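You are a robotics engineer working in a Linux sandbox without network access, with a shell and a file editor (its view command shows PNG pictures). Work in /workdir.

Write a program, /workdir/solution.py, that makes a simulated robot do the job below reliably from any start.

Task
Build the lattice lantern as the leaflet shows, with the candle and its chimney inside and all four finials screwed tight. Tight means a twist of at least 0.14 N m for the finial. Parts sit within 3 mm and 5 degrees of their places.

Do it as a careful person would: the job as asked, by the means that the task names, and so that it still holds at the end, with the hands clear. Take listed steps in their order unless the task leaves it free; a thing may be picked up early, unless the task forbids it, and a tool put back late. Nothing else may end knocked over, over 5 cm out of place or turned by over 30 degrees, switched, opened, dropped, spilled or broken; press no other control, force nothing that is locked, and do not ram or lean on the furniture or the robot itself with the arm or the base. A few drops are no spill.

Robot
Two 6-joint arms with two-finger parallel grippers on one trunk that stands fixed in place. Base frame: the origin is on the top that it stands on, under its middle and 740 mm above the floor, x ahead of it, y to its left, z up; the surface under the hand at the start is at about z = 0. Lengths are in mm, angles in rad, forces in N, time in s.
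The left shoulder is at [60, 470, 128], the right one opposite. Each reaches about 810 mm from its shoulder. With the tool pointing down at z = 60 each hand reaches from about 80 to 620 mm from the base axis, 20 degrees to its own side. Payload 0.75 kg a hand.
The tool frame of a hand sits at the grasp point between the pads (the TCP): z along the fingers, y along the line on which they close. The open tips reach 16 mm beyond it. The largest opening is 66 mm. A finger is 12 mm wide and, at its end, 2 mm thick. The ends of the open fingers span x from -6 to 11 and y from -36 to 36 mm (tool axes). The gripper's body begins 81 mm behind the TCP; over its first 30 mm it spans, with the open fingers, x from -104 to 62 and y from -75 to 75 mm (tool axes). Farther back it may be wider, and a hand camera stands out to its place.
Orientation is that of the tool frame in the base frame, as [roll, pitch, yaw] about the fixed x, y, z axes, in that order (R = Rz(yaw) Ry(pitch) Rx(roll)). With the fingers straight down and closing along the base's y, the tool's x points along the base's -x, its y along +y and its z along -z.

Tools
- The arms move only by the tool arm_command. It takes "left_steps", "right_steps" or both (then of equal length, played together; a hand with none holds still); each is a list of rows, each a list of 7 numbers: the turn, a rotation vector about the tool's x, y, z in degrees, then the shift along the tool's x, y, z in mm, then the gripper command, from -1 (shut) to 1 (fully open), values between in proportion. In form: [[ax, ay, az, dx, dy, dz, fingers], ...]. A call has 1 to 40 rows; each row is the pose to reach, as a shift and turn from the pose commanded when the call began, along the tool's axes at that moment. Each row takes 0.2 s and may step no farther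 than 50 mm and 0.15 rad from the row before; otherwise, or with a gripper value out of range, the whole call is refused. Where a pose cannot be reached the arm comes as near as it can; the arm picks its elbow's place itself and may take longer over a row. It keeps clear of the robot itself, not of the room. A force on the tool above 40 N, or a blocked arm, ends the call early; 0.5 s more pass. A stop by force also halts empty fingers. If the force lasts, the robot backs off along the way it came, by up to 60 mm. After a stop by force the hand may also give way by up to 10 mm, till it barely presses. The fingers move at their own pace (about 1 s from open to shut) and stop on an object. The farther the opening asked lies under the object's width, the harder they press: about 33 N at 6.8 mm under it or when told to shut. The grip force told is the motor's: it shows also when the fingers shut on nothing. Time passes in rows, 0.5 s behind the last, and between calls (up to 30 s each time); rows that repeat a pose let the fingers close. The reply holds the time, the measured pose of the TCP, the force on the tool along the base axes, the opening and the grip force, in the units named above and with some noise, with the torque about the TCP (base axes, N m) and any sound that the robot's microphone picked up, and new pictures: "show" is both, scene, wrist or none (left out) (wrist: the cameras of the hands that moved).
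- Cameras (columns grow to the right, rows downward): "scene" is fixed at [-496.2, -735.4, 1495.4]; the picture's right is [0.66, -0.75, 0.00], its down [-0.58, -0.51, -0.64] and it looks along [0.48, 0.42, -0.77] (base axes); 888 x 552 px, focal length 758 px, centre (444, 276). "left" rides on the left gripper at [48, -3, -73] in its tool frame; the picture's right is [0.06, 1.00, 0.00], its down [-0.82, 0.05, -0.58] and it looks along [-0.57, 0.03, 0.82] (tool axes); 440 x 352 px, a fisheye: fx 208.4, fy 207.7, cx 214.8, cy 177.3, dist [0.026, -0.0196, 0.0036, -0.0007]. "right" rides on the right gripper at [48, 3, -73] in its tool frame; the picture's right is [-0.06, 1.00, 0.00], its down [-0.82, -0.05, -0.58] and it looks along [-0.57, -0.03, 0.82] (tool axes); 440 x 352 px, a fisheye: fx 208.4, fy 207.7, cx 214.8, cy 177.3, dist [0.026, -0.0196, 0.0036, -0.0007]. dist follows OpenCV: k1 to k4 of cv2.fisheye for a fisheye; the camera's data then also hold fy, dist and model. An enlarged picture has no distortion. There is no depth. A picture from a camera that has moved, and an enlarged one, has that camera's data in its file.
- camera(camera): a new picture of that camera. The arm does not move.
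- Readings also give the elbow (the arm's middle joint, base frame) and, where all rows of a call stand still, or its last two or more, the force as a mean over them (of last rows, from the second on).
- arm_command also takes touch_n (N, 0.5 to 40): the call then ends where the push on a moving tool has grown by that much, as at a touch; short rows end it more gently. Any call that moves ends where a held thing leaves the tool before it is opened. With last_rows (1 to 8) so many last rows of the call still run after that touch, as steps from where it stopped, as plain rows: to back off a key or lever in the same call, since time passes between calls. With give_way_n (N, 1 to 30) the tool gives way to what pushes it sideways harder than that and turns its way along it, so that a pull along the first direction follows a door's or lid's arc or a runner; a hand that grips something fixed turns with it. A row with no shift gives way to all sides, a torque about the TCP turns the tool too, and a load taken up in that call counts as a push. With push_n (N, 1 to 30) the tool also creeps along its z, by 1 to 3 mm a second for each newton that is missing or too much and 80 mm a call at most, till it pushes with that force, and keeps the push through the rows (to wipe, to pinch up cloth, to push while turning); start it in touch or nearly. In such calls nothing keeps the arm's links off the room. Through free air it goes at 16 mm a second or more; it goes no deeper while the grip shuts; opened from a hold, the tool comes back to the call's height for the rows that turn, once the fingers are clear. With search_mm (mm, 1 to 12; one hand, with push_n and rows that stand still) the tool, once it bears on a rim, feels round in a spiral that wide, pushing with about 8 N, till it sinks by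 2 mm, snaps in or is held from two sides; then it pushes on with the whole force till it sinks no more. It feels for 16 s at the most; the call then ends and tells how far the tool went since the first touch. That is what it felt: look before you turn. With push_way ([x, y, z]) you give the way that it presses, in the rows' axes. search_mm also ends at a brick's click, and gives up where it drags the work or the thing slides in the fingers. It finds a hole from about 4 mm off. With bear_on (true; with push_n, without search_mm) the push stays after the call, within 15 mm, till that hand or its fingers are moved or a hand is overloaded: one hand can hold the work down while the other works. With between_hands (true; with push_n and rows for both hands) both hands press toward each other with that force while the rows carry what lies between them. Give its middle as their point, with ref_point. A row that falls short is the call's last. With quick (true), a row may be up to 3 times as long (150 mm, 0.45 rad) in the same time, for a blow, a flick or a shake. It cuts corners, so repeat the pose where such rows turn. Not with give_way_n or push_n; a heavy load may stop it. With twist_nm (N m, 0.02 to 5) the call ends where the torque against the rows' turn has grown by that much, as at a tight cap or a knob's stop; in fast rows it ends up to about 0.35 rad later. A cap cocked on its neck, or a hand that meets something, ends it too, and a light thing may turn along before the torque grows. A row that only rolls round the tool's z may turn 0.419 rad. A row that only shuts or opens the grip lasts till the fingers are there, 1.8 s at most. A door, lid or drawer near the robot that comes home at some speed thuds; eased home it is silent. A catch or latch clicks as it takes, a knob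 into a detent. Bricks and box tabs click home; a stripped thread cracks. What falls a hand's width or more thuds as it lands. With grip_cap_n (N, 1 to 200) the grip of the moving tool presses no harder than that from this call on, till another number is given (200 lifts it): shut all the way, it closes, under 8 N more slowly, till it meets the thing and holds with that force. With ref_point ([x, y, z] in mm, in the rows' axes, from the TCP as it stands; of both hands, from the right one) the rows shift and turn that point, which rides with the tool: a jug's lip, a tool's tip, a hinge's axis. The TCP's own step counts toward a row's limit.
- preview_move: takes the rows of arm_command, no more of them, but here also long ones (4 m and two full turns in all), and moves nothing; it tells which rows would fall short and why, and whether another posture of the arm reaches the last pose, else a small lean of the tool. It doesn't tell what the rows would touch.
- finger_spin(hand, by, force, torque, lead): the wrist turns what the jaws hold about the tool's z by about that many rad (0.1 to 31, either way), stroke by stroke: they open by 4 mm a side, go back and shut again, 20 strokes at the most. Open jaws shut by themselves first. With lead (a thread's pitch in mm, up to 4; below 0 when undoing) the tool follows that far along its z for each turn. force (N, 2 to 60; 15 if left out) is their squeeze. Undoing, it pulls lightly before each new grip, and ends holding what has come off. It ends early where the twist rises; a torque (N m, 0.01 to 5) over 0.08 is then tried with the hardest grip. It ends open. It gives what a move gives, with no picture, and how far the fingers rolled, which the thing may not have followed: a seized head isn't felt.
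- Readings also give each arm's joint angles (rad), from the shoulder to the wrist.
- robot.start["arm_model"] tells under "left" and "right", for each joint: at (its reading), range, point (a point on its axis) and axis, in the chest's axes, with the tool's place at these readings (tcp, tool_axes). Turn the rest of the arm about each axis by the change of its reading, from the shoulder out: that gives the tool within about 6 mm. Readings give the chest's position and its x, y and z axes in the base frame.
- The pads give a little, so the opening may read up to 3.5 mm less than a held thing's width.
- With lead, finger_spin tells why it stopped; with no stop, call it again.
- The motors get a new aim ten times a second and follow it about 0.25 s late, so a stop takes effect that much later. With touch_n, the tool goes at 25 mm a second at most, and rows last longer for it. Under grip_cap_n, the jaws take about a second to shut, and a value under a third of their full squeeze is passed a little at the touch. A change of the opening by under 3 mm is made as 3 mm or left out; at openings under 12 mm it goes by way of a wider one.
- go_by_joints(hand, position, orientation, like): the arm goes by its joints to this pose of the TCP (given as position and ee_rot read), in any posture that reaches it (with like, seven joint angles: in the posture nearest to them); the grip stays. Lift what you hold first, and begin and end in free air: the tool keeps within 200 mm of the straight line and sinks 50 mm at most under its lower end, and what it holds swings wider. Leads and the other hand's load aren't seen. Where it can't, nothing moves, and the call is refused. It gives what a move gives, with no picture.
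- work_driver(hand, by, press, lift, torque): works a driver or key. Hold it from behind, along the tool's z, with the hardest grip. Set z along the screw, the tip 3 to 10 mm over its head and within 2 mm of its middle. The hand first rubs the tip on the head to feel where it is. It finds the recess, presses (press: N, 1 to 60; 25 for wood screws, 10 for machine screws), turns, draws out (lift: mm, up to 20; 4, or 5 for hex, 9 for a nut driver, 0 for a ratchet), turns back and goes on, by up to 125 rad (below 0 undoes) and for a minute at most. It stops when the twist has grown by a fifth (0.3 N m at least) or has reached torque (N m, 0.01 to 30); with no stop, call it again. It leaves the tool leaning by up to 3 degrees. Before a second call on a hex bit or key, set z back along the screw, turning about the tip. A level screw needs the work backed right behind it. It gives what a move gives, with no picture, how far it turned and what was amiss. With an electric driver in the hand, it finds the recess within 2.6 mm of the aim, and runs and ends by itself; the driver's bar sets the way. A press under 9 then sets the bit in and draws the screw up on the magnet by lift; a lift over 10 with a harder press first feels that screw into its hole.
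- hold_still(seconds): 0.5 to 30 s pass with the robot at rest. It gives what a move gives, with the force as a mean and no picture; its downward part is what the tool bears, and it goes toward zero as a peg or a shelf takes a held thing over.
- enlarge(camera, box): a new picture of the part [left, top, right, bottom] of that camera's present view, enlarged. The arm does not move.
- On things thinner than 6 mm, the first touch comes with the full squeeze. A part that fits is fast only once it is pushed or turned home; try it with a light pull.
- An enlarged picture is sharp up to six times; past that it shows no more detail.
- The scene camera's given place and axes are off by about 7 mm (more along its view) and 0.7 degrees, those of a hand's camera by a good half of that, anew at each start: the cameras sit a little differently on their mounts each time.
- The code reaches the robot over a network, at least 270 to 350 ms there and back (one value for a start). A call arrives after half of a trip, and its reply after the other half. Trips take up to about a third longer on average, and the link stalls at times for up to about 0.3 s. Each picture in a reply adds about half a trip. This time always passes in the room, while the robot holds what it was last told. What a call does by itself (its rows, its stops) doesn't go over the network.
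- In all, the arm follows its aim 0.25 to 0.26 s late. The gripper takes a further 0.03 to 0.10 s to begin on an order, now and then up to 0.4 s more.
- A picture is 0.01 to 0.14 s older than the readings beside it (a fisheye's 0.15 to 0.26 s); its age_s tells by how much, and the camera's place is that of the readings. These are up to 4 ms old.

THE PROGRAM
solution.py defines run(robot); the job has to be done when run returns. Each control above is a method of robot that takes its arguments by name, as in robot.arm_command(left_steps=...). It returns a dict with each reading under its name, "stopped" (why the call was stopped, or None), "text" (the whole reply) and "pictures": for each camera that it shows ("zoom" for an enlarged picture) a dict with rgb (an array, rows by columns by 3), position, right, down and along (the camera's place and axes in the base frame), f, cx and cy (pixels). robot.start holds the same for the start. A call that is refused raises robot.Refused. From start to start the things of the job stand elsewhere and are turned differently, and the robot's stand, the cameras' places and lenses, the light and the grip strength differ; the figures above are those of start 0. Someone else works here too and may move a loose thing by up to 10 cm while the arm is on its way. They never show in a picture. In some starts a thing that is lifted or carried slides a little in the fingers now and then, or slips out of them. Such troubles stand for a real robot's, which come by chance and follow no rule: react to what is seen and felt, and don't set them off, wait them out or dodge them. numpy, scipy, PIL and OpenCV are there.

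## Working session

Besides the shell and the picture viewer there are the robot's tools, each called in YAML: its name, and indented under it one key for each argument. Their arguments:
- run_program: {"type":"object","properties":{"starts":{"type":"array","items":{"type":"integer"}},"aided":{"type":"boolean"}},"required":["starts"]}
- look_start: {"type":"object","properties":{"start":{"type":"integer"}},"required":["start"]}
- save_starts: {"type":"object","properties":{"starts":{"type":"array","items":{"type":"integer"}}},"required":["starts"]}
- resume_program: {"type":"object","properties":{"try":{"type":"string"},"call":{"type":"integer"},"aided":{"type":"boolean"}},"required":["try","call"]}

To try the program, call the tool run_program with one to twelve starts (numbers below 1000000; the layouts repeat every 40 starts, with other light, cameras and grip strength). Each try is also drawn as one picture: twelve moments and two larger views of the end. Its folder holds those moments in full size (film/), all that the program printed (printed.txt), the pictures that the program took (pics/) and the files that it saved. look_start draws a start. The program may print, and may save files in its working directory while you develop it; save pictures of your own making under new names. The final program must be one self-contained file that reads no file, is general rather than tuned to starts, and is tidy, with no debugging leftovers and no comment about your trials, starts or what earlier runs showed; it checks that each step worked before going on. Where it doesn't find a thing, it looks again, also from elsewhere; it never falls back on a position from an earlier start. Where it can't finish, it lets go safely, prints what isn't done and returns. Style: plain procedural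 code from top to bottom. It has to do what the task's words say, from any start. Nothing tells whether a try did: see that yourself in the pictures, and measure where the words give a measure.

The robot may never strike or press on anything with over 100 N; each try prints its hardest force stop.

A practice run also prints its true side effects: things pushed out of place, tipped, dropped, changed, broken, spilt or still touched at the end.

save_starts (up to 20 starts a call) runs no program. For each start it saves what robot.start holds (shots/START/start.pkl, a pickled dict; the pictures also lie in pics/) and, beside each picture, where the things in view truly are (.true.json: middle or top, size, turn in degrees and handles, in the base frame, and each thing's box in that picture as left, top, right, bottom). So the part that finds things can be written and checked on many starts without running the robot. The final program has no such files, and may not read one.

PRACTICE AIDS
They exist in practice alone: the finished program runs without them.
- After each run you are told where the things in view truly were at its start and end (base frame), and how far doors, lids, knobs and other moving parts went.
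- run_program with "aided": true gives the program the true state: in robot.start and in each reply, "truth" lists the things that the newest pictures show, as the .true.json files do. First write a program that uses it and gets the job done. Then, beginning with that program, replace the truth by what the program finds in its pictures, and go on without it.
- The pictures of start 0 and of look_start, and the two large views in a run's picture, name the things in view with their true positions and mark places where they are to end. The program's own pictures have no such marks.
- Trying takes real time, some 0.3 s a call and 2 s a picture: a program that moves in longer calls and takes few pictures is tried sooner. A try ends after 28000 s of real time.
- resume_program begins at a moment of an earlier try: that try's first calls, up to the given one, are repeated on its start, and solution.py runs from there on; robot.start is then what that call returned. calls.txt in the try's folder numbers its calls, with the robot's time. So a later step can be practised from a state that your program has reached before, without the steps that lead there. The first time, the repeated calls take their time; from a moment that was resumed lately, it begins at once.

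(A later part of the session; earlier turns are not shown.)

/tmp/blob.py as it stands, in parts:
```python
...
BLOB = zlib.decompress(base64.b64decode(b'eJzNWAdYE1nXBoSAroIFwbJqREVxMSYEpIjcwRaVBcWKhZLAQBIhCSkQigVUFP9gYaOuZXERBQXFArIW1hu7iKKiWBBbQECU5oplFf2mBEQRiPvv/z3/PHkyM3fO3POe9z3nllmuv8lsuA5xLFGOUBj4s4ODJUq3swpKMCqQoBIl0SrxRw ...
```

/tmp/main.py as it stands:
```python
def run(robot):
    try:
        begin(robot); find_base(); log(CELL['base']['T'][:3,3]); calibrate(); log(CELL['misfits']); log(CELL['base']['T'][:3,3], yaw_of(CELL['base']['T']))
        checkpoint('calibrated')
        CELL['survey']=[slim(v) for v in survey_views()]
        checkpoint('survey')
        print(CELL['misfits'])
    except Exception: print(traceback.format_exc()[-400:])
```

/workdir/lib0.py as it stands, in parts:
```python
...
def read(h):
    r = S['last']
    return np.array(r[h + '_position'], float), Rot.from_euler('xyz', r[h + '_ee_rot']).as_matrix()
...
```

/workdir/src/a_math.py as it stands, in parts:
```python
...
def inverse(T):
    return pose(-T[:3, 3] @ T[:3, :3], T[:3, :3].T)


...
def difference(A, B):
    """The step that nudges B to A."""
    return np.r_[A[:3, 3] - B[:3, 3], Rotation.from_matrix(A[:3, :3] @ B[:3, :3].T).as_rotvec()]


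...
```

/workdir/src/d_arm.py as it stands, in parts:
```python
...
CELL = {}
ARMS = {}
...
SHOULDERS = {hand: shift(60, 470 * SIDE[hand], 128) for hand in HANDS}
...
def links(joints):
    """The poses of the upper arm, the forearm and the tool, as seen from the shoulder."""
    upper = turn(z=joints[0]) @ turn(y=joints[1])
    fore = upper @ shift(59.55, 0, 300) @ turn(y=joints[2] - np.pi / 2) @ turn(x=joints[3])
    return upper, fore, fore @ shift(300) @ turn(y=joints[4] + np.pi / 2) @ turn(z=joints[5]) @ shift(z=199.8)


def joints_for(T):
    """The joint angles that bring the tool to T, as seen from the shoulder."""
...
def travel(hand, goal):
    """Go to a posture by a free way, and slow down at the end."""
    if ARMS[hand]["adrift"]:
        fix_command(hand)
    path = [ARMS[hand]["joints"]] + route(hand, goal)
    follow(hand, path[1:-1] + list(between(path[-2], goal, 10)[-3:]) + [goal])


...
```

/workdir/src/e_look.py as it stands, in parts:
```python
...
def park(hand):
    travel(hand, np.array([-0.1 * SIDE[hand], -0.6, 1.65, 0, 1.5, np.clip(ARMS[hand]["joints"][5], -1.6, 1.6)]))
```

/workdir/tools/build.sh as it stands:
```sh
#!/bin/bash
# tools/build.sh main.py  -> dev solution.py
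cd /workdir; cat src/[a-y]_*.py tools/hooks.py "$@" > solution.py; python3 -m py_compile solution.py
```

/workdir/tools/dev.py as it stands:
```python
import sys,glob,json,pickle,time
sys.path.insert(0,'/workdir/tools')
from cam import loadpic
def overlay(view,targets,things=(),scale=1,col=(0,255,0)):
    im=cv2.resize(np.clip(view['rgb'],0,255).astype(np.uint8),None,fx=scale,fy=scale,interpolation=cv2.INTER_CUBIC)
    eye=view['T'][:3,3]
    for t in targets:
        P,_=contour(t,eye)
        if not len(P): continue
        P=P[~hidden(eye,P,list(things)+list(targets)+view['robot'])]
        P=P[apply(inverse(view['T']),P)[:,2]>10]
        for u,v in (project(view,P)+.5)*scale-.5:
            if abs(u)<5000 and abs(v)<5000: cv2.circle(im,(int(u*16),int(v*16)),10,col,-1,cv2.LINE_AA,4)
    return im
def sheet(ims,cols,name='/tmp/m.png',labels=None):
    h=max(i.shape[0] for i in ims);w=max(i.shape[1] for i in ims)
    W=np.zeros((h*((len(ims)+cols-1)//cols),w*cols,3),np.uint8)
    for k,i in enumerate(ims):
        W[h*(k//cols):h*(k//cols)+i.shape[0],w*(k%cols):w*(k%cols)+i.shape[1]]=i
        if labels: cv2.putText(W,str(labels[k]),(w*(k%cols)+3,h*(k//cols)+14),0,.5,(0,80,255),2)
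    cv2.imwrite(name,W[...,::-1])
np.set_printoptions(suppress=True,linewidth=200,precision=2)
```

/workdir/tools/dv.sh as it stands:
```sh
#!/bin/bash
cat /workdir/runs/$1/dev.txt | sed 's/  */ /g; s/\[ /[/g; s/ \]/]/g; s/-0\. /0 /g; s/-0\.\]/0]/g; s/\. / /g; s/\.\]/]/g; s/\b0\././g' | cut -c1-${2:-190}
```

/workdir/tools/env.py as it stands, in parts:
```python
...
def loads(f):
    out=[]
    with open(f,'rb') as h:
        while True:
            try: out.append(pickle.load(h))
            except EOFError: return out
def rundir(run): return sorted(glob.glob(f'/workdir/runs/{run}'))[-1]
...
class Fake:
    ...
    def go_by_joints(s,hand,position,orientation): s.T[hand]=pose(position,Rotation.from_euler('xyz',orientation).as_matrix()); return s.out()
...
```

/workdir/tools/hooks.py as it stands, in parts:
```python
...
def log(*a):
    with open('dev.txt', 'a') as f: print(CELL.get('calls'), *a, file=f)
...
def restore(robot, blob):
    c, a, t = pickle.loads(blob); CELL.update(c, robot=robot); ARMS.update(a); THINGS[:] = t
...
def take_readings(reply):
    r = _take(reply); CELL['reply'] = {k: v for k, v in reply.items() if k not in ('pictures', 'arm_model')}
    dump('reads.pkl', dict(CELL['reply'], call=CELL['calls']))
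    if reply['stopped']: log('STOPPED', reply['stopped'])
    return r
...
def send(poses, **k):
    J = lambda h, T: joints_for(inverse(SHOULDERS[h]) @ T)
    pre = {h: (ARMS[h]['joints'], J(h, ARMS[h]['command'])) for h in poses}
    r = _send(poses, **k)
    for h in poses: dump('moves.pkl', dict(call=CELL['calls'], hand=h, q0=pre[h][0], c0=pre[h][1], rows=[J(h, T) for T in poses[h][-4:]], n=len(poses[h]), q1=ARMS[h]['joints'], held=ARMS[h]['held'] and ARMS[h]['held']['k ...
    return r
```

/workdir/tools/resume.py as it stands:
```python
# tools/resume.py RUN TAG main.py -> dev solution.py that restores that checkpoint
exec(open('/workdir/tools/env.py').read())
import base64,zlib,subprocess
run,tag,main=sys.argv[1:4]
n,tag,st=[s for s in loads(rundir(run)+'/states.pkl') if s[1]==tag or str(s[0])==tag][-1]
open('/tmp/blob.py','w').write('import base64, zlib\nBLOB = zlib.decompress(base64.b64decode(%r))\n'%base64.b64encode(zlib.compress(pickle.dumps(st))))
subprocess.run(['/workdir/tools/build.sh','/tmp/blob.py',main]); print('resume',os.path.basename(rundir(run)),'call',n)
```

```bash
cd /workdir && tools/dv.sh 015_start3 150 | tail -n +76 | grep -v "^3[01][0-9] servo" | awk '!/servo/ || / z [2-5][0-9]\.| z 1[67][0-9]\./' | tail -48; cat > /tmp/fr.py <<'E'
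exec(open('/workdir/tools/env.py').read())
M=[m for r in sys.argv[1:] for m in loads(rundir(r)+'/moves.pkl')]
import matplotlib; matplotlib.use('Agg'); import matplotlib.pyplot as plt
E
python3 /tmp/fr.py 015_start3
```

```text
333 servo [-1.4 .2 1.7] -> [.1 -.9 1.3 -.3 -.2 .3] z 174.7 lead [1 -49 -5 -6 -2 -2] F [1 -1 -7]
334 servo [.1 -.9 1.3] -> [.6 -1.4 -.4 -.4 -.3 .3] z 176.4 lead [0 -49 -3 -6 -9 -2] F [-2 1 -10]
336 servo [-1.5 1.3 -6.1] -> [-.4 .4 -2.1 .2 -.1 0] z 176.1 lead [-3 -43 2 2 -3 -5] F [16 -15 10]
337 servo [-.4 .4 -3.6] -> [-1.3 -.3 -1.7 -.2 .2 -.1] z 174.2 lead [-2 -43 5 -4 -4 -1] F [17 -14 10]
338 servo [-1.3 -.3 -3.2] -> [-.7 .2 -1.5 -.2 .1 -.1] z 172.5 lead [0 -42 6 -7 -4 4] F [17 -13 9]
339 servo [-.7 .2 -3] -> [-.8 .6 -1 -.2 .2 .2] z 170.5 lead [2 -43 7 -9 -4 0] F [14 -14 9]
340 servo [-.8 .6 -2.5] -> [-.2 .5 -2 0 -.2 .1] z 170.0 lead [0 -42 8 -5 -5 0] F [14 -14 7]
341 servo [-.2 .5 -3.5] -> [-.1 .6 -1.3 0 -.2 .1] z 167.8 lead [-1 -41 6 -2 -5 0] F [16 -13 9]
343 servo [-1.7 1.1 -3.9] -> [-1.8 1.5 -1.2 .2 .5 .3] z 37.2 lead [2 -4 6 -7 -1 -1] F [1 -1 7]
344 servo [-1.8 1.5 -2.7] -> [-1.5 .8 -1.4 .1 .3 .1] z 35.9 lead [2 -4 6 -6 0 -5] F [2 -2 6]
345 servo [-1.5 .8 -2.9] -> [-.9 .5 -1.4 .1 .1 0] z 34.4 lead [1 -4 8 -5 -1 -6] F [4 -4 6]
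346 servo [-.9 .5 -2.9] -> [-.2 1.2 -1.3 .2 0 -.2] z 32.8 lead [1 -3 7 -2 0 -4] F [7 -6 10]
347 servo [-.2 1.2 -2.8] -> [-.2 1.5 -2.8 .4 0 -.3] z 32.8 lead [1 -1 8 2 0 0] F [0 0 7]
348 servo [-.2 1.5 -4.3] -> [-.2 1.6 -4.3 .4 0 -.3] z 32.8 lead [1 2 13 4 -4 8] F [5 -2 11]
351 fit post .61 base .64 post .69 post .70 cup .54 candle .39 chimney .34 | l349 .58/206 r350 .57/707 s351 .60/1872 | [-.1 .4 .7 .8 .2 -.1] [0 -.5 0 
352 fingers left (30,) 30.0 .1 
356 fit base .62 post .72 post .67 post .63 cup .56 candle .42 chimney .34 | l354 .57/317 r355 .58/752 s356 .60/1764 | [-.2 -.1 3.5 0 .4 0] [0 .2 0 0 
356 RESULT post [-.23 -.05 3.53 .04 .38 -.04]
357 CHECKPOINT post cpu 10
357 PLAN post left 20 0 -5.261323871954079
360 fit post .72 | l359 .70/107 s360 .72/428 | [.1 0 -.1 .1 0 -.9] [-.2 -.1 0 0 0 0]
367 fingers left (0, 33) 21.2 32.8 
373 fit post .71 base .65 post .72 post .00 post .58 cup .52 candle .52 chimney .33 | l371 .56/436 r372 .60/827 s373 .62/1193 | [.4 -.4 .1 0 .2 -.4] [
375 servo [-1.4 3 -.7] -> [-.5 1.5 1.9 -.2 -.4 -.1] z 177.1 lead [-3 -44 5 0 -6 -1] F [12 -16 11]
376 servo [-.5 1.5 1.9] -> [.7 0 2.5 -.3 -.5 -.1] z 176.5 lead [-4 -39 -14 4 5 -1] F [3 -3 -6]
380 fit post .72 base .65 post .72 post .00 post .58 cup .53 candle .51 chimney .33 | l378 .57/444 r379 .60/830 s380 .62/1228 | [0 .1 -.1 0 0 0] [0 0 
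381 servo [-.1 -.2 -4.1] -> [-.3 .4 -3.3 -.2 .2 .1] z 179.3 lead [-1 -37 2 -2 -3 0] F [6 -8 2]
382 servo [-.3 .4 -3.3] -> [-.2 .1 -1 -.4 .1 .1] z 177.0 lead [3 -37 3 -6 -5 3] F [10 -16 10]
383 servo [-.2 .1 -1] -> [-.2 -.3 .8 -.3 -.3 .1] z 175.2 lead [-1 -37 -2 -2 -3 -1] F [10 -17 12]
384 servo [-.2 -.3 .8] -> [-.2 -.1 .8 -.2 -.3 0] z 175.2 lead [-3 -35 -9 1 1 -2] F [4 -5 -1]
385 servo [-.2 -.1 .8] -> [-.1 -.1 .3 -.2 -.3 .1] z 175.7 lead [-5 -36 -11 4 0 -4] F [-2 3 -10]
386 servo [-.1 -.1 -1.7] -> [-1.3 .5 -1.9 -.1 0 0] z 175.9 lead [-6 -36 -2 3 -1 -5] F [4 -6 1]
387 servo [-1.3 .5 -3.4] -> [-.3 0 .1 -.5 0 .1] z 172.4 lead [-2 -36 -1 -2 -1 -4] F [12 -15 11]
388 servo [-.3 0 -1.4] -> [-.5 .7 -1 -.4 0 .1] z 172.0 lead [1 -37 3 -5 -1 -3] F [3 -6 1]
389 servo [-.5 .7 -2.5] -> [.2 .3 -2.5 -.4 -.1 0] z 172.0 lead [3 -36 7 -6 -6 0] F [8 -12 9]
390 servo [.2 .3 -4] -> [-.1 .7 -1.7 -.4 -.1 -.1] z 169.7 lead [4 -35 8 -8 -7 4] F [8 -13 9]
391 servo [-.1 .7 -3.2] -> [-.7 1.5 1.3 -.4 -.2 -.2] z 165.2 lead [5 -45 14 -9 -11 8] F [10 -16 11]
393 servo [-1.2 1.9 -5.4] -> [-1.5 1.5 -.6 .5 .2 -.3] z 36.6 lead [0 -1 -1 2 3 0] F [0 -3 6]
394 servo [-1.5 1.5 -2.1] -> [-1.2 .8 -.4 .1 .3 -.2] z 34.9 lead [2 0 -3 -4 7 5] F [1 -1 4]
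395 servo [-1.2 .8 -1.9] -> [-.7 .3 -.7 0 .1 .1] z 33.7 lead [2 -2 1 -4 6 3] F [-3 3 3]
396 servo [-.7 .3 -2.2] -> [-.7 .3 -2.2 0 .1 .2] z 33.7 lead [2 -1 6 -5 -1 1] F [-4 4 4]
397 servo [-.7 .3 -3.7] -> [-1 1.6 -3.5 .4 .2 0] z 33.5 lead [1 2 8 -3 -2 0] F [4 -3 17]
398 servo [-1 1.6 -5] -> [-.7 2 -5.1 .5 .1 -.2] z 33.6 lead [-1 6 13 1 -7 2] F [3 -2 17]
401 fit post .60 base .61 post .71 post .61 post .58 cup .50 candle .41 chimney .40 | l399 .57/207 r400 .64/211 s401 .59/1495 | [-.1 .1 .1 .5 .4 .1] [
402 fingers left (30,) 30.0 .0 
406 fit base .59 post .71 post .63 post .60 post .57 cup .45 candle .42 chimney .46 | l404 .59/199 r405 .60/310 s406 .59/1517 | [-.2 .3 -.9 .3 .1 .4] 
406 RESULT post [-.24 .25 -.92 .3 .09 .4]
407 CHECKPOINT post cpu 12Traceback (most recent call last):
  File "/tmp/fr.py", line 3, in <module>
    import matplotlib; matplotlib.use('Agg'); import matplotlib.pyplot as plt
    ^^^^^^^^^^^^^^^^^
ModuleNotFoundError: No module named 'matplotlib'
```

```bash
cd /workdir && cat > /tmp/fr.py <<'E'
exec(open('/workdir/tools/env.py').read())
run=sys.argv[1]
M=loads(rundir(run)+'/moves.pkl'); R={r['call']:r for r in loads(rundir(run)+'/reads.pkl')}
print(R[M[20]['call']]['text'][:900])
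D=[]
for m in M:
    h=m['hand']; r=R[m['call']]; q=m['q1']; T=links(q)[2]
    J=np.array([difference(links(q+1e-4*e)[2],T)*1e4 for e in np.eye(6)])
    tau=J@np.r_[np.array(r[h+'_ft_force'])/1000,r[h+'_wrist_torque']]
    if h=='left' and m['n']<3: D.append((m['call'],m['rows'][-1]-m['c0'],m['c0']-m['q0'],m['rows'][-1]-m['q1'],m['q1']-m['q0'],tau))
L=np.array([d[3] for d in D]); TAU=np.array([d[5] for d in D]); DQ=np.array([d[4] for d in D]); DC=np.array([d[1] for d in D]); L0=np.array([d[2] for d in D])
ims=[]
def plot(x,y,c,xr,yr):
    im=np.full((300,300,3),255,np.uint8); P=lambda a,b:(int((a-xr[0])/(xr[1]-xr[0])*300),int(300-(b-yr[0])/(yr[1]-yr[0])*300))
    for g in range(-100,100,5): cv2.line(im,P(g,yr[0]),P(g,yr[1]),(225,)*3 if g else (0,0,0)); cv2.line(im,P(xr[0],g),P(xr[1],g),(225,)*3 if g else (0,0,0))
    for a,b,k in zip(x,y,c): cv2.circle(im,P(a,b),2,(255,0,0) if k>0.4 else (0,0,255) if k<-0.4 else (0,0,0),-1)
    return im
rg=[(-10,10),(-60,20),(-35,35),(-20,20),(-20,20),(-20,20)]
for j in range(6): ims.append(plot(L[:,j]*1e3,TAU[:,j],DQ[:,j]*1e3,rg[j],(TAU[:,j].min(),TAU[:,j].max()))); print(j,TAU[:,j].min().round(2),TAU[:,j].max().round(2),np.polyfit(L[:,j],TAU[:,j],1))
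for j in range(6): ims.append(plot((L0+DC)[:,j]*1e3,DQ[:,j]*1e3,DC[:,j]*1e3,rg[j],(-15,15)))
for j in range(6): ims.append(plot(DC[:,j]*1e3,DQ[:,j]*1e3,L0[:,j]*1e3,(-15,15),(-15,15)))
sheet(ims,6)
E
python3 /tmp/fr.py 015_start3
```

```text
clock: 401.6
left_position: [379.7, -32.6, 294.3]
left_ee_rot: [-3.116, -0.868, -1.625]
left_ft_force: [-1.8, 2.0, -0.6]
left_wrist_torque: [-0.21, -0.14, 0.15]
left_width: 20.8
left_grasp_force: 33.3
left_joint angles: [0.826, 0.435, 0.0, 0.972, 0.628, 1.119, 2.255]
left_elbow: [182.1, 337.2, 374.9]
right_position: [277.6, -92.2, 261.6]
right_ee_rot: [2.36, -0.359, 1.48]
right_ft_force: [-0.6, -0.7, 4.1]
right_wrist_torque: [-0.29, 0.0, -0.33]
right_width: 59.6
right_grasp_force: 0.1
right_joint angles: [1.36, -0.03, 0.0, 1.719, -0.824, 1.15, -2.878]
right_elbow: [70.9, -421.0, 430.0]
left joints allow a turn about the tool's z of: [5.236, -0.698]
chest position: [0.1, -0.1, 127.8]
chest axes: [[1.0, 0.0, 0.0], [0.0, 1.0, 0.0], [0.0, 0.0, 1.0]]
0 -2.69 2.95 [-48.81   0.27]
1 -7.32 5.61 [-67.94  -2.06]
2 -6.84 6.36 [-267.41   -1.66]
3 -0.95 1.32 [-21.45  -0.23]
4 -4.75 4.38 [102.83  -0.69]
5 -0.07 0.16 [-2.63  0.02]
```

View /tmp/m.png

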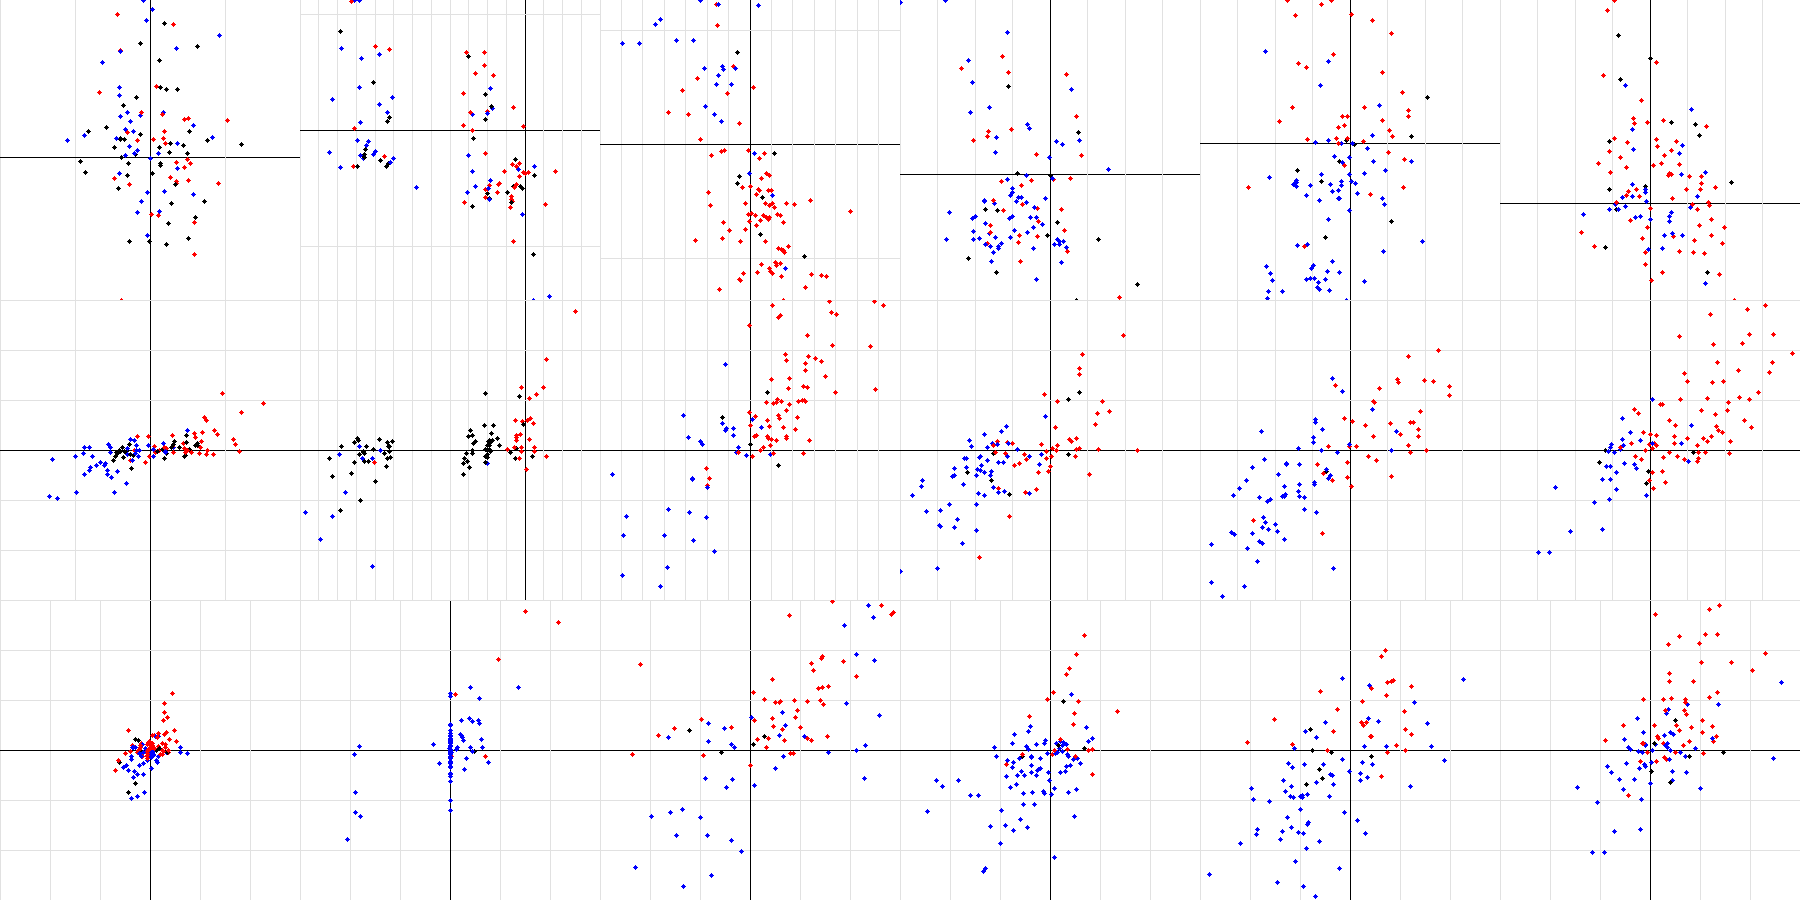

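```bash
cd /workdir && cat > /tmp/fr2.py <<'E'
exec(open('/workdir/tools/env.py').read())
run=sys.argv[1]
M=loads(rundir(run)+'/moves.pkl'); R={r['call']:r for r in loads(rundir(run)+'/reads.pkl')}
Q=np.array([m['q1'] for m in M if m['hand']=='left']); A=np.array([R[m['call']]['left_joint angles'] for m in M if m['hand']=='left'])[:,[0,1,3,4,5,6]]
sg=np.array([np.sign(np.polyfit(A[:,j],Q[:,j],1)[0]) for j in range(6)]); print(sg,(Q-A*sg).mean(0)*1e3,(Q-A*sg).std(0)*1e3)
ref=None
for m in M:
    if 265<=m['call']<=286 and m['hand']=='left':
        r=R[m['call']]; a=np.array(r['left_joint angles'])[[0,1,3,4,5,6]]*sg
        if ref is None: ref=a
        f=lambda v:' '.join('%4.0f'%x for x in v*1e3)
        T=SHOULDERS['left']@links(a)[2]
        print(m['call'],f(m['rows'][-1]-ref),'|',f(a-ref),'|',f(m['q1']-a),'|',np.round(np.array(r['left_position'])-T[:3,3],1),r['left_elbow'])
E
python3 /tmp/fr2.py 015_start3
```

```text
[-1.  1.  1. -1.  1. -1.] [-0.02 -0.01 -0.65  0.71  0.7  -1.34] [0.75 0.92 1.27 1.14 1.35 1.3 ]
265   -1  -11   -2   -4   -5   -2 |    0    0    0    0    0    0 |    1   -2    2   -1   -2    0 | [0.2 0.3 0.7] [131.1, 349.0, 400.0]
266   -2  -11   10   -2  -12    2 |    0    0   10    0  -11    5 |    0   -1    1   -0    1   -0 | [-0.   0.4  0.2] [131.1, 349.0, 400.0]
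267   -2  -11   12   -1  -10    1 |    0    0   12    0  -13    5 |    0   -1    0   -0    2    0 | [-0.2  0.4  0.4] [131.1, 349.0, 400.0]
268   -1  -11   12    1   -8    1 |    0    0   16    5  -13    5 |   -0   -0   -3   -1    3    0 | [-0.4 -0.   1.2] [131.0, 348.0, 400.1]
269   -1  -11    9   -1   -6   -0 |   -2    0   16    7   -6    2 |    0   -0   -4   -0    2   -2 | [0.1 0.1 1.3] [131.0, 348.0, 400.1]
270    1  -11    7   -5   -8    3 |   -2    0   14    3   -2    2 |    0   -1    0    0    1   -2 | [-0.1  0.4  0.5] [131.0, 348.0, 400.1]
271    3  -11    4   -6  -14    6 |    0    0   12    0   -4    5 |   -0   -1   -1    1    1   -3 | [-0.1  0.1  0.7] [131.0, 348.0, 400.1]
275    3  -11   17   -6  -21    7 |    0    0   16   -4  -18   11 |    0   -1   -2    1    2   -2 | [0.2 0.3 0.8] [131.1, 349.0, 400.1]
276    3  -11   21   -2  -20    5 |    0    0   28   -4  -25    9 |   -0   -1   -1    4    0   -4 | [0.3 0.4 0.6] [131.1, 349.0, 400.1]
277    3  -11   13   -0  -14    5 |    0    0   28   -4  -25    7 |    0   -2    1    2    0   -1 | [0.2 0.5 0.3] [131.1, 349.0, 400.1]
278    3  -11    9    2   -9    5 |    0    0   23    7  -13    5 |    0    0   -3    1    4   -2 | [-0.1  0.3  0.6] [131.1, 349.0, 400.1]
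279    3  -11    7   -1  -13    7 |    0    0   14    7   -9    4 |   -0    0   -3    2    2   -2 | [0.1 0.1 0.7] [130.9, 348.0, 399.9]
280    3  -11   17   -6  -19    9 |    0    0   17    1  -16    9 |    0   -1   -1    1    1   -2 | [0.  0.2 0.6] [130.9, 348.0, 399.9]
281    3  -10   24   -6  -23   10 |    2    0   17    0  -16   11 |   -1   -1    0    2   -0   -3 | [-0.3  0.1  0.3] [131.1, 349.1, 399.9]
282    2  -10   35   -8  -30   11 |    2    0   24   -4  -20   11 |   -1   -1    1    1    1   -2 | [-0.3  0.2 -0. ] [131.1, 349.1, 399.9]
283    0  -10   43   -5  -35   13 |    2    0   40   -7  -28   18 |    1   -0   -1   -0    1   -2 | [0.2 0.1 0.2] [131.1, 349.1, 399.9]
284   -1  -10   43   -1  -37   11 |    4    0   42   -7  -30   18 |   -1   -1    0   -0    0   -1 | [-0.7 -0.1  0.2] [131.1, 349.1, 399.9]
285   -3  -10   46    3  -41   10 |   -2    0   49    3  -39   11 |   -0    0   -2    1    2   -2 | [0.1 0.1 0.4] [131.0, 347.9, 399.9]
286   -2  -40   66   -4  -60   20 |   -2  -14   77    0  -65   18 |   -0    3   -4   -0    3   -1 | [-0.2 -0.4 -0.3] [129.1, 351.0, 400.9]
```

```bash
cd /workdir && cat > /tmp/m2.py <<'E'
def run(robot):
    try:
        restore(robot, BLOB); h='left'
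        park('right'); travel(h,np.array([-0.3,0.3,1.05,-0.5,1.2,-2.2]))
        c0=joints_for(inverse(SHOULDERS[h])@ARMS[h]['command']); sg=np.array([-1,1,1,-1,1,-1])
        f=lambda v:' '.join('%4.0f'%x for x in v*1e3)
        def go(dc,rows=1,tag=''):
            send({h:[SHOULDERS[h]@links(c0+dc)[2]]*rows}); r=CELL['reply']; q=ARMS[h]['joints']; T=links(q)[2]
            J=np.array([difference(links(q+1e-4*e)[2],T)*1e4 for e in np.eye(6)]); tau=J@np.r_[np.array(r[h+'_ft_force'])/1000,r[h+'_wrist_torque']]
            log(tag,'%5.1f'%(dc.sum()*1e3),'|',f(np.array(r[h+'_joint angles'])[[0,1,3,4,5,6]]*sg-c0),'|',' '.join('%5.1f'%x for x in T[:3,3]-links(c0)[2][:3,3]),'|',' '.join('%4.1f'%x for x in tau[:5]))
        E=np.eye(6)
        for k in range(4): go(0*E[0],1,'zero')
        for k in range(6): go(2e-5*E[5]*(k%2),1,'tiny')
        for k in range(8): go(4e-3*E[5]*(k%2),1,'j5  ')
        for k in range(8): go(3e-2*E[5]*(k%2),1,'j5  ')
        for j in (3,2):
            for k in list(range(1,9))+list(range(7,-5,-1))+[0]: go(2e-3*E[j]*k,1,'j%d  '%j)
    except Exception: print(traceback.format_exc()[-600:])
E
python3 tools/resume.py 014_start3 chimney /tmp/m2.py
```

```text
resume 014_start3 call 195
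```

resume_program:
  try: "014_start3"
  call: 195

```text
start 3: the program ran to its end; ended at 434 s after 70 calls; force stops 0; side effects: none; picture: runs/016_start3/film.png
truly, at the start (base frame, mm): grooved post middle [380.0, 325.0, 75.0], turned -90.0 degrees; lattice panel middle [240.0, 295.0, 71.0], turned 0.0 degrees; grooved post middle [380.0, 270.0, 75.0], turned -90.0 degrees; lattice panel middle [240.0, 250.0, 71.0], turned 0.0 degrees; grooved post middle [380.0, 215.0, 75.0], turned -90.0 degrees; lattice panel middle [240.0, 205.0, 71.0], turned 0.0 degrees; grooved post middle [380.0, 160.0, 75.0], turned -90.0 degrees; lattice panel middle [240.0, 160.0, 71.0], turned 0.0 degrees; candle cup middle [170.0, -141.0, 21.0], turned 124.0 degrees; pillar candle middle [246.0, -158.0, 42.0], turned -104.0 degrees; chimney middle [241.0, -341.0, 65.0], turned 109.0 degrees; top frame middle [396.0, -176.0, 18.0], turned -172.0 degrees; copper hood middle [393.0, -340.0, 38.0], turned 112.0 degrees; finial middle [136.0, -8.0, 9.0], turned -170.0 degrees; finial middle [123.0, -271.0, 9.0], turned 176.0 degrees; finial middle [122.0, -319.0, 9.0], turned 15.0 degrees
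truly, at the end (base frame, mm): grooved post middle [380.0, 325.0, 75.0], turned -90.0 degrees; lattice panel middle [240.0, 295.0, 71.0], turned 0.0 degrees; grooved post middle [380.0, 270.0, 75.0], turned -90.0 degrees; lattice panel middle [240.0, 250.0, 71.0], turned 0.0 degrees; grooved post middle [380.0, 215.0, 75.0], turned -90.0 degrees; lattice panel middle [240.0, 205.0, 71.0], turned 0.0 degrees; grooved post middle [380.0, 160.0, 75.0], turned -90.0 degrees; lattice panel middle [240.0, 160.0, 71.0], turned 0.0 degrees; candle cup middle [325.0, 10.0, 43.0], turned -85.0 degrees; pillar candle middle [325.0, 11.0, 68.0], turned -73.0 degrees; chimney middle [326.0, 10.0, 91.0], turned -56.0 degrees; top frame middle [396.0, -176.0, 18.0], turned -172.0 degrees; copper hood middle [393.0, -340.0, 38.0], turned 112.0 degrees; finial middle [136.0, -8.0, 9.0], turned -170.0 degrees; finial middle [123.0, -271.0, 9.0], turned 176.0 degrees; finial middle [122.0, -319.0, 9.0], turned 15.0 degrees
```

```bash
cd /workdir && cut -d' ' -f2- runs/016_start3/dev.txt | sed 's/  */ /g'
```

```text
zero 0.0 | -0 6 12 3 -0 5 | 0.8 0.7 -8.5 | -1.6 1.8 5.3 0.5 4.0
zero 0.0 | -0 6 12 3 -0 5 | 0.8 0.7 -8.5 | -1.8 1.7 5.3 0.5 4.1
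zero 0.0 | -0 6 12 3 -0 5 | 0.8 0.7 -8.5 | -1.1 2.1 5.7 0.7 4.2
zero 0.0 | -0 6 12 3 -0 5 | 0.8 0.7 -8.5 | -1.7 2.3 5.6 0.6 4.0
tiny 0.0 | -0 6 12 3 -0 5 | 0.8 0.7 -8.5 | -1.9 2.2 5.5 0.5 4.0
tiny 0.0 | -0 6 12 3 -0 5 | 0.8 0.7 -8.5 | -1.7 1.9 5.3 0.5 4.0
tiny 0.0 | -0 6 12 3 -0 5 | 0.8 0.7 -8.5 | -1.5 1.8 5.2 0.5 3.9
tiny 0.0 | -0 6 12 3 -0 5 | 0.8 0.7 -8.5 | -1.6 1.5 5.0 0.4 3.8
tiny 0.0 | -0 6 12 3 -0 5 | 0.8 0.7 -8.5 | -1.4 1.4 5.0 0.6 3.9
tiny 0.0 | -0 6 12 3 -0 5 | 0.8 0.7 -8.5 | -1.4 1.9 5.4 0.6 4.0
j5 0.0 | -0 6 12 3 -0 5 | 0.8 0.7 -8.5 | -1.2 2.0 5.3 0.7 3.9
j5 4.0 | -0 8 10 3 -0 3 | 1.1 0.6 -8.1 | -1.4 2.2 6.0 0.7 4.3
j5 0.0 | -0 8 10 3 -0 3 | 1.3 0.5 -8.5 | -1.9 2.1 5.8 0.5 4.3
j5 4.0 | -0 8 10 3 -0 3 | 1.3 0.5 -8.6 | -0.5 -0.1 1.5 0.2 1.5
j5 0.0 | -0 8 10 3 -0 3 | 1.3 0.5 -8.6 | -0.5 -0.8 1.3 0.1 1.6
j5 4.0 | -0 8 10 3 -0 3 | 1.3 0.5 -8.6 | -0.5 -0.3 1.3 0.1 1.4
j5 0.0 | -0 8 10 3 -0 3 | 1.3 0.5 -8.6 | -1.6 1.5 4.1 0.3 3.0
j5 4.0 | -0 8 10 3 -0 3 | 1.3 0.5 -8.6 | -1.8 1.4 4.1 0.3 3.0
j5 0.0 | -0 8 10 3 -0 3 | 1.3 0.5 -8.5 | -1.2 1.6 4.5 0.5 3.2
j5 30.0 | -0 8 10 3 -0 24 | 1.3 0.5 -8.5 | -1.0 0.4 2.5 0.2 2.1
j5 0.0 | 2 8 10 5 2 1 | 1.3 1.2 -9.3 | -1.1 1.7 4.5 0.5 3.2
j5 30.0 | 2 8 10 1 2 24 | 0.9 0.5 -8.7 | -1.0 0.3 2.8 0.2 2.5
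j5 0.0 | 2 8 10 1 -3 8 | 1.5 0.6 -8.6 | 0.9 -2.7 -4.0 -0.6 -2.2
j5 30.0 | 2 8 10 1 -2 29 | 1.4 0.6 -8.7 | 0.0 -0.7 -0.5 -0.0 0.0
j5 0.0 | 2 8 10 3 -0 5 | 1.1 0.9 -9.0 | -1.3 0.9 3.2 0.3 2.4
j5 30.0 | 2 8 10 1 -0 24 | 1.0 0.7 -9.0 | -1.4 0.8 2.9 0.2 2.4
j3 2.0 | 2 8 10 1 -2 8 | 1.3 0.6 -8.7 | -0.4 -0.8 -0.1 -0.2 0.5
j3 4.0 | 2 8 10 1 -2 8 | 1.3 0.6 -8.7 | -0.4 -1.4 -0.3 -0.3 0.6
j3 6.0 | 2 8 10 1 -2 8 | 1.3 0.6 -8.7 | 0.1 -0.6 -0.0 -0.1 0.5
j3 8.0 | 2 8 9 6 2 5 | 1.3 1.5 -9.2 | -0.8 2.0 5.3 0.6 3.8
j3 10.0 | 2 8 7 10 5 5 | 1.1 1.9 -9.0 | -1.5 1.1 4.0 0.2 3.1
j3 12.0 | 2 8 7 10 5 5 | 1.1 1.9 -9.0 | -1.4 1.7 4.2 0.4 3.0
j3 14.0 | -0 8 7 19 4 -1 | 1.9 3.1 -9.3 | 0.1 -0.3 0.4 -0.0 0.7
j3 16.0 | -0 8 7 19 2 -2 | 2.2 3.1 -9.3 | 0.1 -0.8 -0.3 -0.1 0.3
j3 14.0 | -0 8 7 19 -0 -2 | 2.6 2.9 -9.2 | 1.2 -2.6 -3.7 -0.4 -2.0
j3 12.0 | -0 8 9 19 -0 -2 | 2.6 2.9 -9.2 | 1.0 -2.6 -3.5 -0.5 -1.8
j3 10.0 | -0 8 9 19 -0 -2 | 2.6 2.9 -9.2 | 1.1 -2.9 -3.7 -0.5 -1.9
j3 8.0 | -0 8 7 15 -0 3 | 2.1 2.2 -8.8 | -0.3 -0.5 0.5 0.1 0.5
j3 6.0 | -0 8 7 10 -0 3 | 1.8 1.2 -8.3 | -0.8 -0.5 1.1 0.1 1.3
j3 4.0 | -0 8 7 8 -0 3 | 1.7 1.1 -8.2 | -0.3 -0.5 0.1 0.0 0.3
j3 2.0 | -0 8 7 8 -0 -1 | 1.7 1.1 -8.2 | 0.2 0.4 1.7 0.4 1.1
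j3 0.0 | -0 8 7 8 -0 -1 | 1.7 1.1 -8.2 | -0.9 0.5 2.1 0.2 1.6
j3 -2.0 | -0 8 7 8 2 -2 | 1.5 1.1 -8.4 | -1.6 2.0 5.3 0.5 3.7
j3 -4.0 | -0 8 7 8 2 -2 | 1.5 1.1 -8.4 | -1.6 1.7 5.0 0.5 3.7
j3 -6.0 | -0 8 7 -8 2 5 | 0.4 -1.1 -7.2 | -0.2 -1.1 -0.3 -0.2 0.4
j3 -8.0 | -0 8 7 -6 2 5 | 0.4 -1.0 -7.2 | -0.2 1.0 2.6 0.4 1.9
j3 0.0 | -0 8 7 -6 2 5 | 0.4 -1.0 -7.2 | -1.1 -0.2 2.0 -0.0 2.0
j2 2.0 | -0 8 9 -6 -0 5 | 0.5 -1.0 -7.5 | 0.6 -2.6 -3.4 -0.5 -1.8
j2 4.0 | -0 8 9 -1 -0 5 | 1.2 -0.1 -8.1 | -0.3 -1.2 -0.2 -0.2 0.3
j2 6.0 | -0 9 9 -1 -0 5 | 1.1 -0.0 -8.5 | -1.3 -0.4 1.8 -0.1 1.8
j2 8.0 | -0 9 9 -1 -0 5 | 1.1 -0.0 -8.5 | 0.5 -2.6 -2.7 -0.4 -1.2
j2 10.0 | -0 9 10 -1 -0 5 | 1.0 0.1 -9.0 | 0.5 -2.6 -3.0 -0.5 -1.5
j2 12.0 | -0 9 10 -1 -0 5 | 1.0 0.1 -9.0 | 0.0 -3.1 -3.5 -0.7 -1.6
j2 14.0 | -0 9 12 -1 -0 5 | 0.9 0.1 -10.1 | 0.3 -2.4 -2.2 -0.3 -0.9
j2 16.0 | -0 9 21 -1 -0 5 | 0.2 0.2 -13.2 | 0.3 -2.7 -3.8 -0.7 -2.0
j2 14.0 | -0 9 21 -1 -0 5 | 0.2 0.3 -13.2 | 0.4 -0.9 -0.7 -0.0 -0.2
j2 12.0 | -0 9 21 -1 -0 5 | 0.2 0.2 -13.2 | 0.2 -0.6 -0.7 -0.1 -0.3
j2 10.0 | -0 9 17 1 4 3 | -0.2 0.3 -12.2 | -2.2 2.2 5.7 0.3 4.1
j2 8.0 | -0 9 14 1 7 3 | -0.5 0.3 -11.4 | -2.2 2.6 6.1 0.4 4.3
j2 6.0 | -0 11 5 1 11 -1 | -0.1 -0.0 -9.3 | -2.0 2.2 6.0 0.5 4.3
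j2 4.0 | -0 11 5 1 4 3 | 1.3 -0.2 -8.6 | 0.0 -1.4 -0.3 -0.1 0.5
j2 2.0 | -0 11 5 -1 4 3 | 1.3 -0.1 -8.5 | -1.4 1.3 4.1 0.4 3.1
j2 0.0 | -0 11 3 -1 5 3 | 1.0 -0.1 -8.2 | -2.9 1.7 5.2 0.2 3.9
j2 -2.0 | 2 11 3 -1 7 3 | 1.1 0.3 -8.1 | -2.4 1.9 5.6 0.4 4.2
j2 -4.0 | 2 11 2 -1 7 5 | 1.4 0.6 -7.8 | -1.1 0.3 2.0 -0.0 2.0
j2 -6.0 | 2 11 2 -1 5 5 | 1.5 0.6 -7.8 | -0.7 0.2 1.9 0.0 1.9
j2 -8.0 | 2 11 2 1 5 5 | 1.6 0.6 -7.8 | -0.3 -0.1 0.8 -0.0 1.0
j2 0.0 | 2 11 7 -1 -0 6 | 2.1 0.5 -9.1 | 0.1 -2.0 -2.7 -0.4 -1.6
```

```bash
cd /workdir && python3 - <<'E'
s=open('/tmp/m2.py').read()
s=s.replace("send({h:[SHOULDERS[h]@links(c0+dc)[2]]*rows});","P=SHOULDERS[h]@links(c0+dc)[2]; take_readings(robot.go_by_joints(hand=h,position=P[:3,3].tolist(),orientation=Rotation.from_matrix(P[:3,:3]).as_euler('xyz').tolist(),like=np.insert((c0+dc)*sg,2,0).tolist()));")
s=s.replace("for k in range(6): go(2e-5*E[5]*(k%2),1,'tiny')","").replace("for k in range(8): go(4e-3*E[5]*(k%2),1,'j5  ')","").replace("' '.join('%4.1f'%x for x in tau[:5])","'%.1f'%tau[4],r['clock']")
open('/tmp/m2.py','w').write(s)
E
python3 tools/resume.py 014_start3 chimney /tmp/m2.py
```

```text
resume 014_start3 call 195
```

resume_program:
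  try: "014_start3"
  call: 195

```text
start 3: the program ran to its end; ended at 420 s after 56 calls; force stops 0; side effects: none; picture: runs/017_start3/film.png
truly, at the start (base frame, mm): grooved post middle [380.0, 325.0, 75.0], turned -90.0 degrees; lattice panel middle [240.0, 295.0, 71.0], turned 0.0 degrees; grooved post middle [380.0, 270.0, 75.0], turned -90.0 degrees; lattice panel middle [240.0, 250.0, 71.0], turned 0.0 degrees; grooved post middle [380.0, 215.0, 75.0], turned -90.0 degrees; lattice panel middle [240.0, 205.0, 71.0], turned 0.0 degrees; grooved post middle [380.0, 160.0, 75.0], turned -90.0 degrees; lattice panel middle [240.0, 160.0, 71.0], turned 0.0 degrees; candle cup middle [170.0, -141.0, 21.0], turned 124.0 degrees; pillar candle middle [246.0, -158.0, 42.0], turned -104.0 degrees; chimney middle [241.0, -341.0, 65.0], turned 109.0 degrees; top frame middle [396.0, -176.0, 18.0], turned -172.0 degrees; copper hood middle [393.0, -340.0, 38.0], turned 112.0 degrees; finial middle [136.0, -8.0, 9.0], turned -170.0 degrees; finial middle [123.0, -271.0, 9.0], turned 176.0 degrees; finial middle [122.0, -319.0, 9.0], turned 15.0 degrees
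truly, at the end (base frame, mm): grooved post middle [380.0, 325.0, 75.0], turned -90.0 degrees; lattice panel middle [240.0, 295.0, 71.0], turned 0.0 degrees; grooved post middle [380.0, 270.0, 75.0], turned -90.0 degrees; lattice panel middle [240.0, 250.0, 71.0], turned 0.0 degrees; grooved post middle [380.0, 215.0, 75.0], turned -90.0 degrees; lattice panel middle [240.0, 205.0, 71.0], turned 0.0 degrees; grooved post middle [380.0, 160.0, 75.0], turned -90.0 degrees; lattice panel middle [240.0, 160.0, 71.0], turned 0.0 degrees; candle cup middle [325.0, 10.0, 43.0], turned -85.0 degrees; pillar candle middle [325.0, 11.0, 68.0], turned -73.0 degrees; chimney middle [326.0, 10.0, 91.0], turned -56.0 degrees; top frame middle [396.0, -176.0, 18.0], turned -172.0 degrees; copper hood middle [393.0, -340.0, 38.0], turned 112.0 degrees; finial middle [136.0, -8.0, 9.0], turned -170.0 degrees; finial middle [123.0, -271.0, 9.0], turned 176.0 degrees; finial middle [122.0, -319.0, 9.0], turned 15.0 degrees
```

```bash
cd /workdir && cut -d' ' -f2- runs/017_start3/dev.txt | sed 's/  */ /g'
```

```text
zero 0.0 | -0 6 12 3 -0 5 | 0.8 0.7 -8.5 | 3.1 365.9
zero 0.0 | -0 6 12 3 -0 5 | 0.8 0.7 -8.5 | 3.1 366.9
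zero 0.0 | -0 6 12 3 -0 5 | 0.8 0.7 -8.5 | 3.0 367.9
zero 0.0 | -0 6 12 3 -0 5 | 0.8 0.7 -8.5 | 3.2 368.9
j5 0.0 | -0 6 12 3 -0 5 | 0.8 0.7 -8.5 | 3.2 369.9
j5 30.0 | -0 6 12 3 -0 24 | 0.8 0.7 -8.5 | 2.2 371.0
j5 0.0 | -0 6 12 6 2 -2 | 0.7 1.3 -8.6 | 4.2 372.0
j5 30.0 | -0 6 12 3 5 29 | -0.1 0.7 -8.7 | 4.3 373.0
j5 0.0 | -0 8 7 3 -0 6 | 1.3 0.5 -7.7 | -0.3 374.0
j5 30.0 | -0 8 7 1 -0 27 | 1.4 0.4 -7.6 | -1.7 375.1
j5 0.0 | -0 8 7 3 -2 5 | 1.7 0.5 -7.5 | 1.0 376.1
j5 30.0 | -0 8 7 3 4 20 | 0.8 0.6 -8.0 | 3.2 377.1
j3 2.0 | -0 8 7 3 -2 6 | 1.7 0.5 -7.5 | -1.1 378.1
j3 4.0 | -0 8 7 3 -2 5 | 1.7 0.5 -7.5 | -0.9 379.1
j3 6.0 | -0 8 7 3 -3 5 | 1.8 0.5 -7.4 | -1.5 380.1
j3 8.0 | -0 8 7 10 2 5 | 1.5 1.7 -8.6 | 3.5 381.1
j3 10.0 | -0 8 7 12 4 5 | 1.4 1.8 -8.7 | 3.9 382.1
j3 12.0 | -0 8 7 12 4 5 | 1.4 1.8 -8.7 | 3.3 383.1
j3 14.0 | -0 8 7 12 4 5 | 1.4 1.8 -8.7 | 3.2 384.2
j3 16.0 | -0 8 7 12 4 5 | 1.4 1.8 -8.7 | 3.3 385.2
j3 14.0 | -0 8 7 12 4 5 | 1.4 1.8 -8.7 | 3.3 386.2
j3 12.0 | -0 8 7 12 4 5 | 1.4 1.8 -8.7 | 3.3 387.2
j3 10.0 | -0 8 7 12 4 5 | 1.4 1.8 -8.7 | 3.5 388.2
j3 8.0 | -0 8 7 12 4 5 | 1.4 1.8 -8.7 | 2.7 389.2
j3 6.0 | -0 8 7 12 4 5 | 1.4 1.8 -8.7 | 1.9 390.2
j3 4.0 | -0 8 7 12 4 5 | 1.4 1.8 -8.7 | 2.1 391.2
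j3 2.0 | -0 8 7 12 4 1 | 1.4 1.8 -8.7 | 2.9 392.2
j3 0.0 | -0 8 7 5 4 -1 | 0.7 0.8 -8.2 | 3.1 393.2
j3 -2.0 | -0 8 7 5 4 -1 | 0.7 0.8 -8.1 | 3.1 394.2
j3 -4.0 | -0 8 7 5 4 -2 | 0.7 0.8 -8.1 | 3.3 395.2
j3 -6.0 | -0 8 7 5 4 -2 | 0.7 0.8 -8.1 | 3.3 396.2
j3 -8.0 | -0 8 7 5 4 -2 | 0.7 0.8 -8.1 | 3.1 397.2
j3 0.0 | -0 8 7 5 5 -2 | 0.5 0.8 -8.3 | 3.7 398.2
j2 2.0 | -0 8 7 5 5 -2 | 0.4 0.8 -8.3 | 1.5 399.3
j2 4.0 | -0 8 7 5 4 -2 | 0.5 0.7 -8.1 | -0.1 400.3
j2 6.0 | -0 8 7 3 2 -2 | 0.9 0.6 -7.8 | -1.1 401.3
j2 8.0 | -0 8 14 3 -2 1 | 1.1 0.5 -9.7 | -1.8 402.3
j2 10.0 | -0 8 16 3 2 -1 | 0.5 0.6 -10.7 | 1.6 403.3
j2 12.0 | -0 8 16 3 2 -1 | 0.4 0.6 -10.7 | -1.0 404.3
j2 14.0 | -0 8 17 3 -0 -1 | 0.4 0.4 -11.7 | -1.6 405.4
j2 16.0 | -0 8 17 3 -0 -1 | 0.4 0.4 -11.8 | -1.6 406.3
j2 14.0 | -0 8 17 3 -0 -1 | 0.4 0.4 -11.8 | -1.5 407.4
j2 12.0 | -0 8 17 3 -0 -1 | 0.4 0.4 -11.8 | -0.7 408.4
j2 10.0 | -0 8 17 3 2 -1 | 0.4 0.4 -11.8 | 3.1 409.4
j2 8.0 | -0 8 17 3 4 -2 | -0.0 0.5 -11.8 | 4.4 410.4
j2 6.0 | -0 8 17 3 -0 -2 | 0.7 0.5 -11.4 | 0.1 411.4
j2 4.0 | -0 8 17 3 -2 -2 | 0.9 0.5 -11.3 | 2.7 412.4
j2 2.0 | -0 8 16 5 -0 -2 | 0.8 0.7 -11.0 | 4.0 413.4
j2 0.0 | -0 8 12 5 2 -2 | 0.7 0.9 -10.1 | 3.9 414.4
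j2 -2.0 | -0 8 9 5 4 -2 | 0.5 1.1 -8.8 | 4.0 415.3
j2 -4.0 | -0 8 9 3 4 -2 | 0.3 0.7 -8.5 | 2.1 416.4
j2 -6.0 | -0 8 9 3 2 -2 | 0.8 0.8 -8.3 | 3.6 417.4
j2 -8.0 | -0 8 5 5 2 -2 | 1.3 0.6 -7.0 | 4.0 418.4
j2 0.0 | -0 8 3 5 -2 -1 | 1.9 0.4 -6.3 | -0.9 419.4
```

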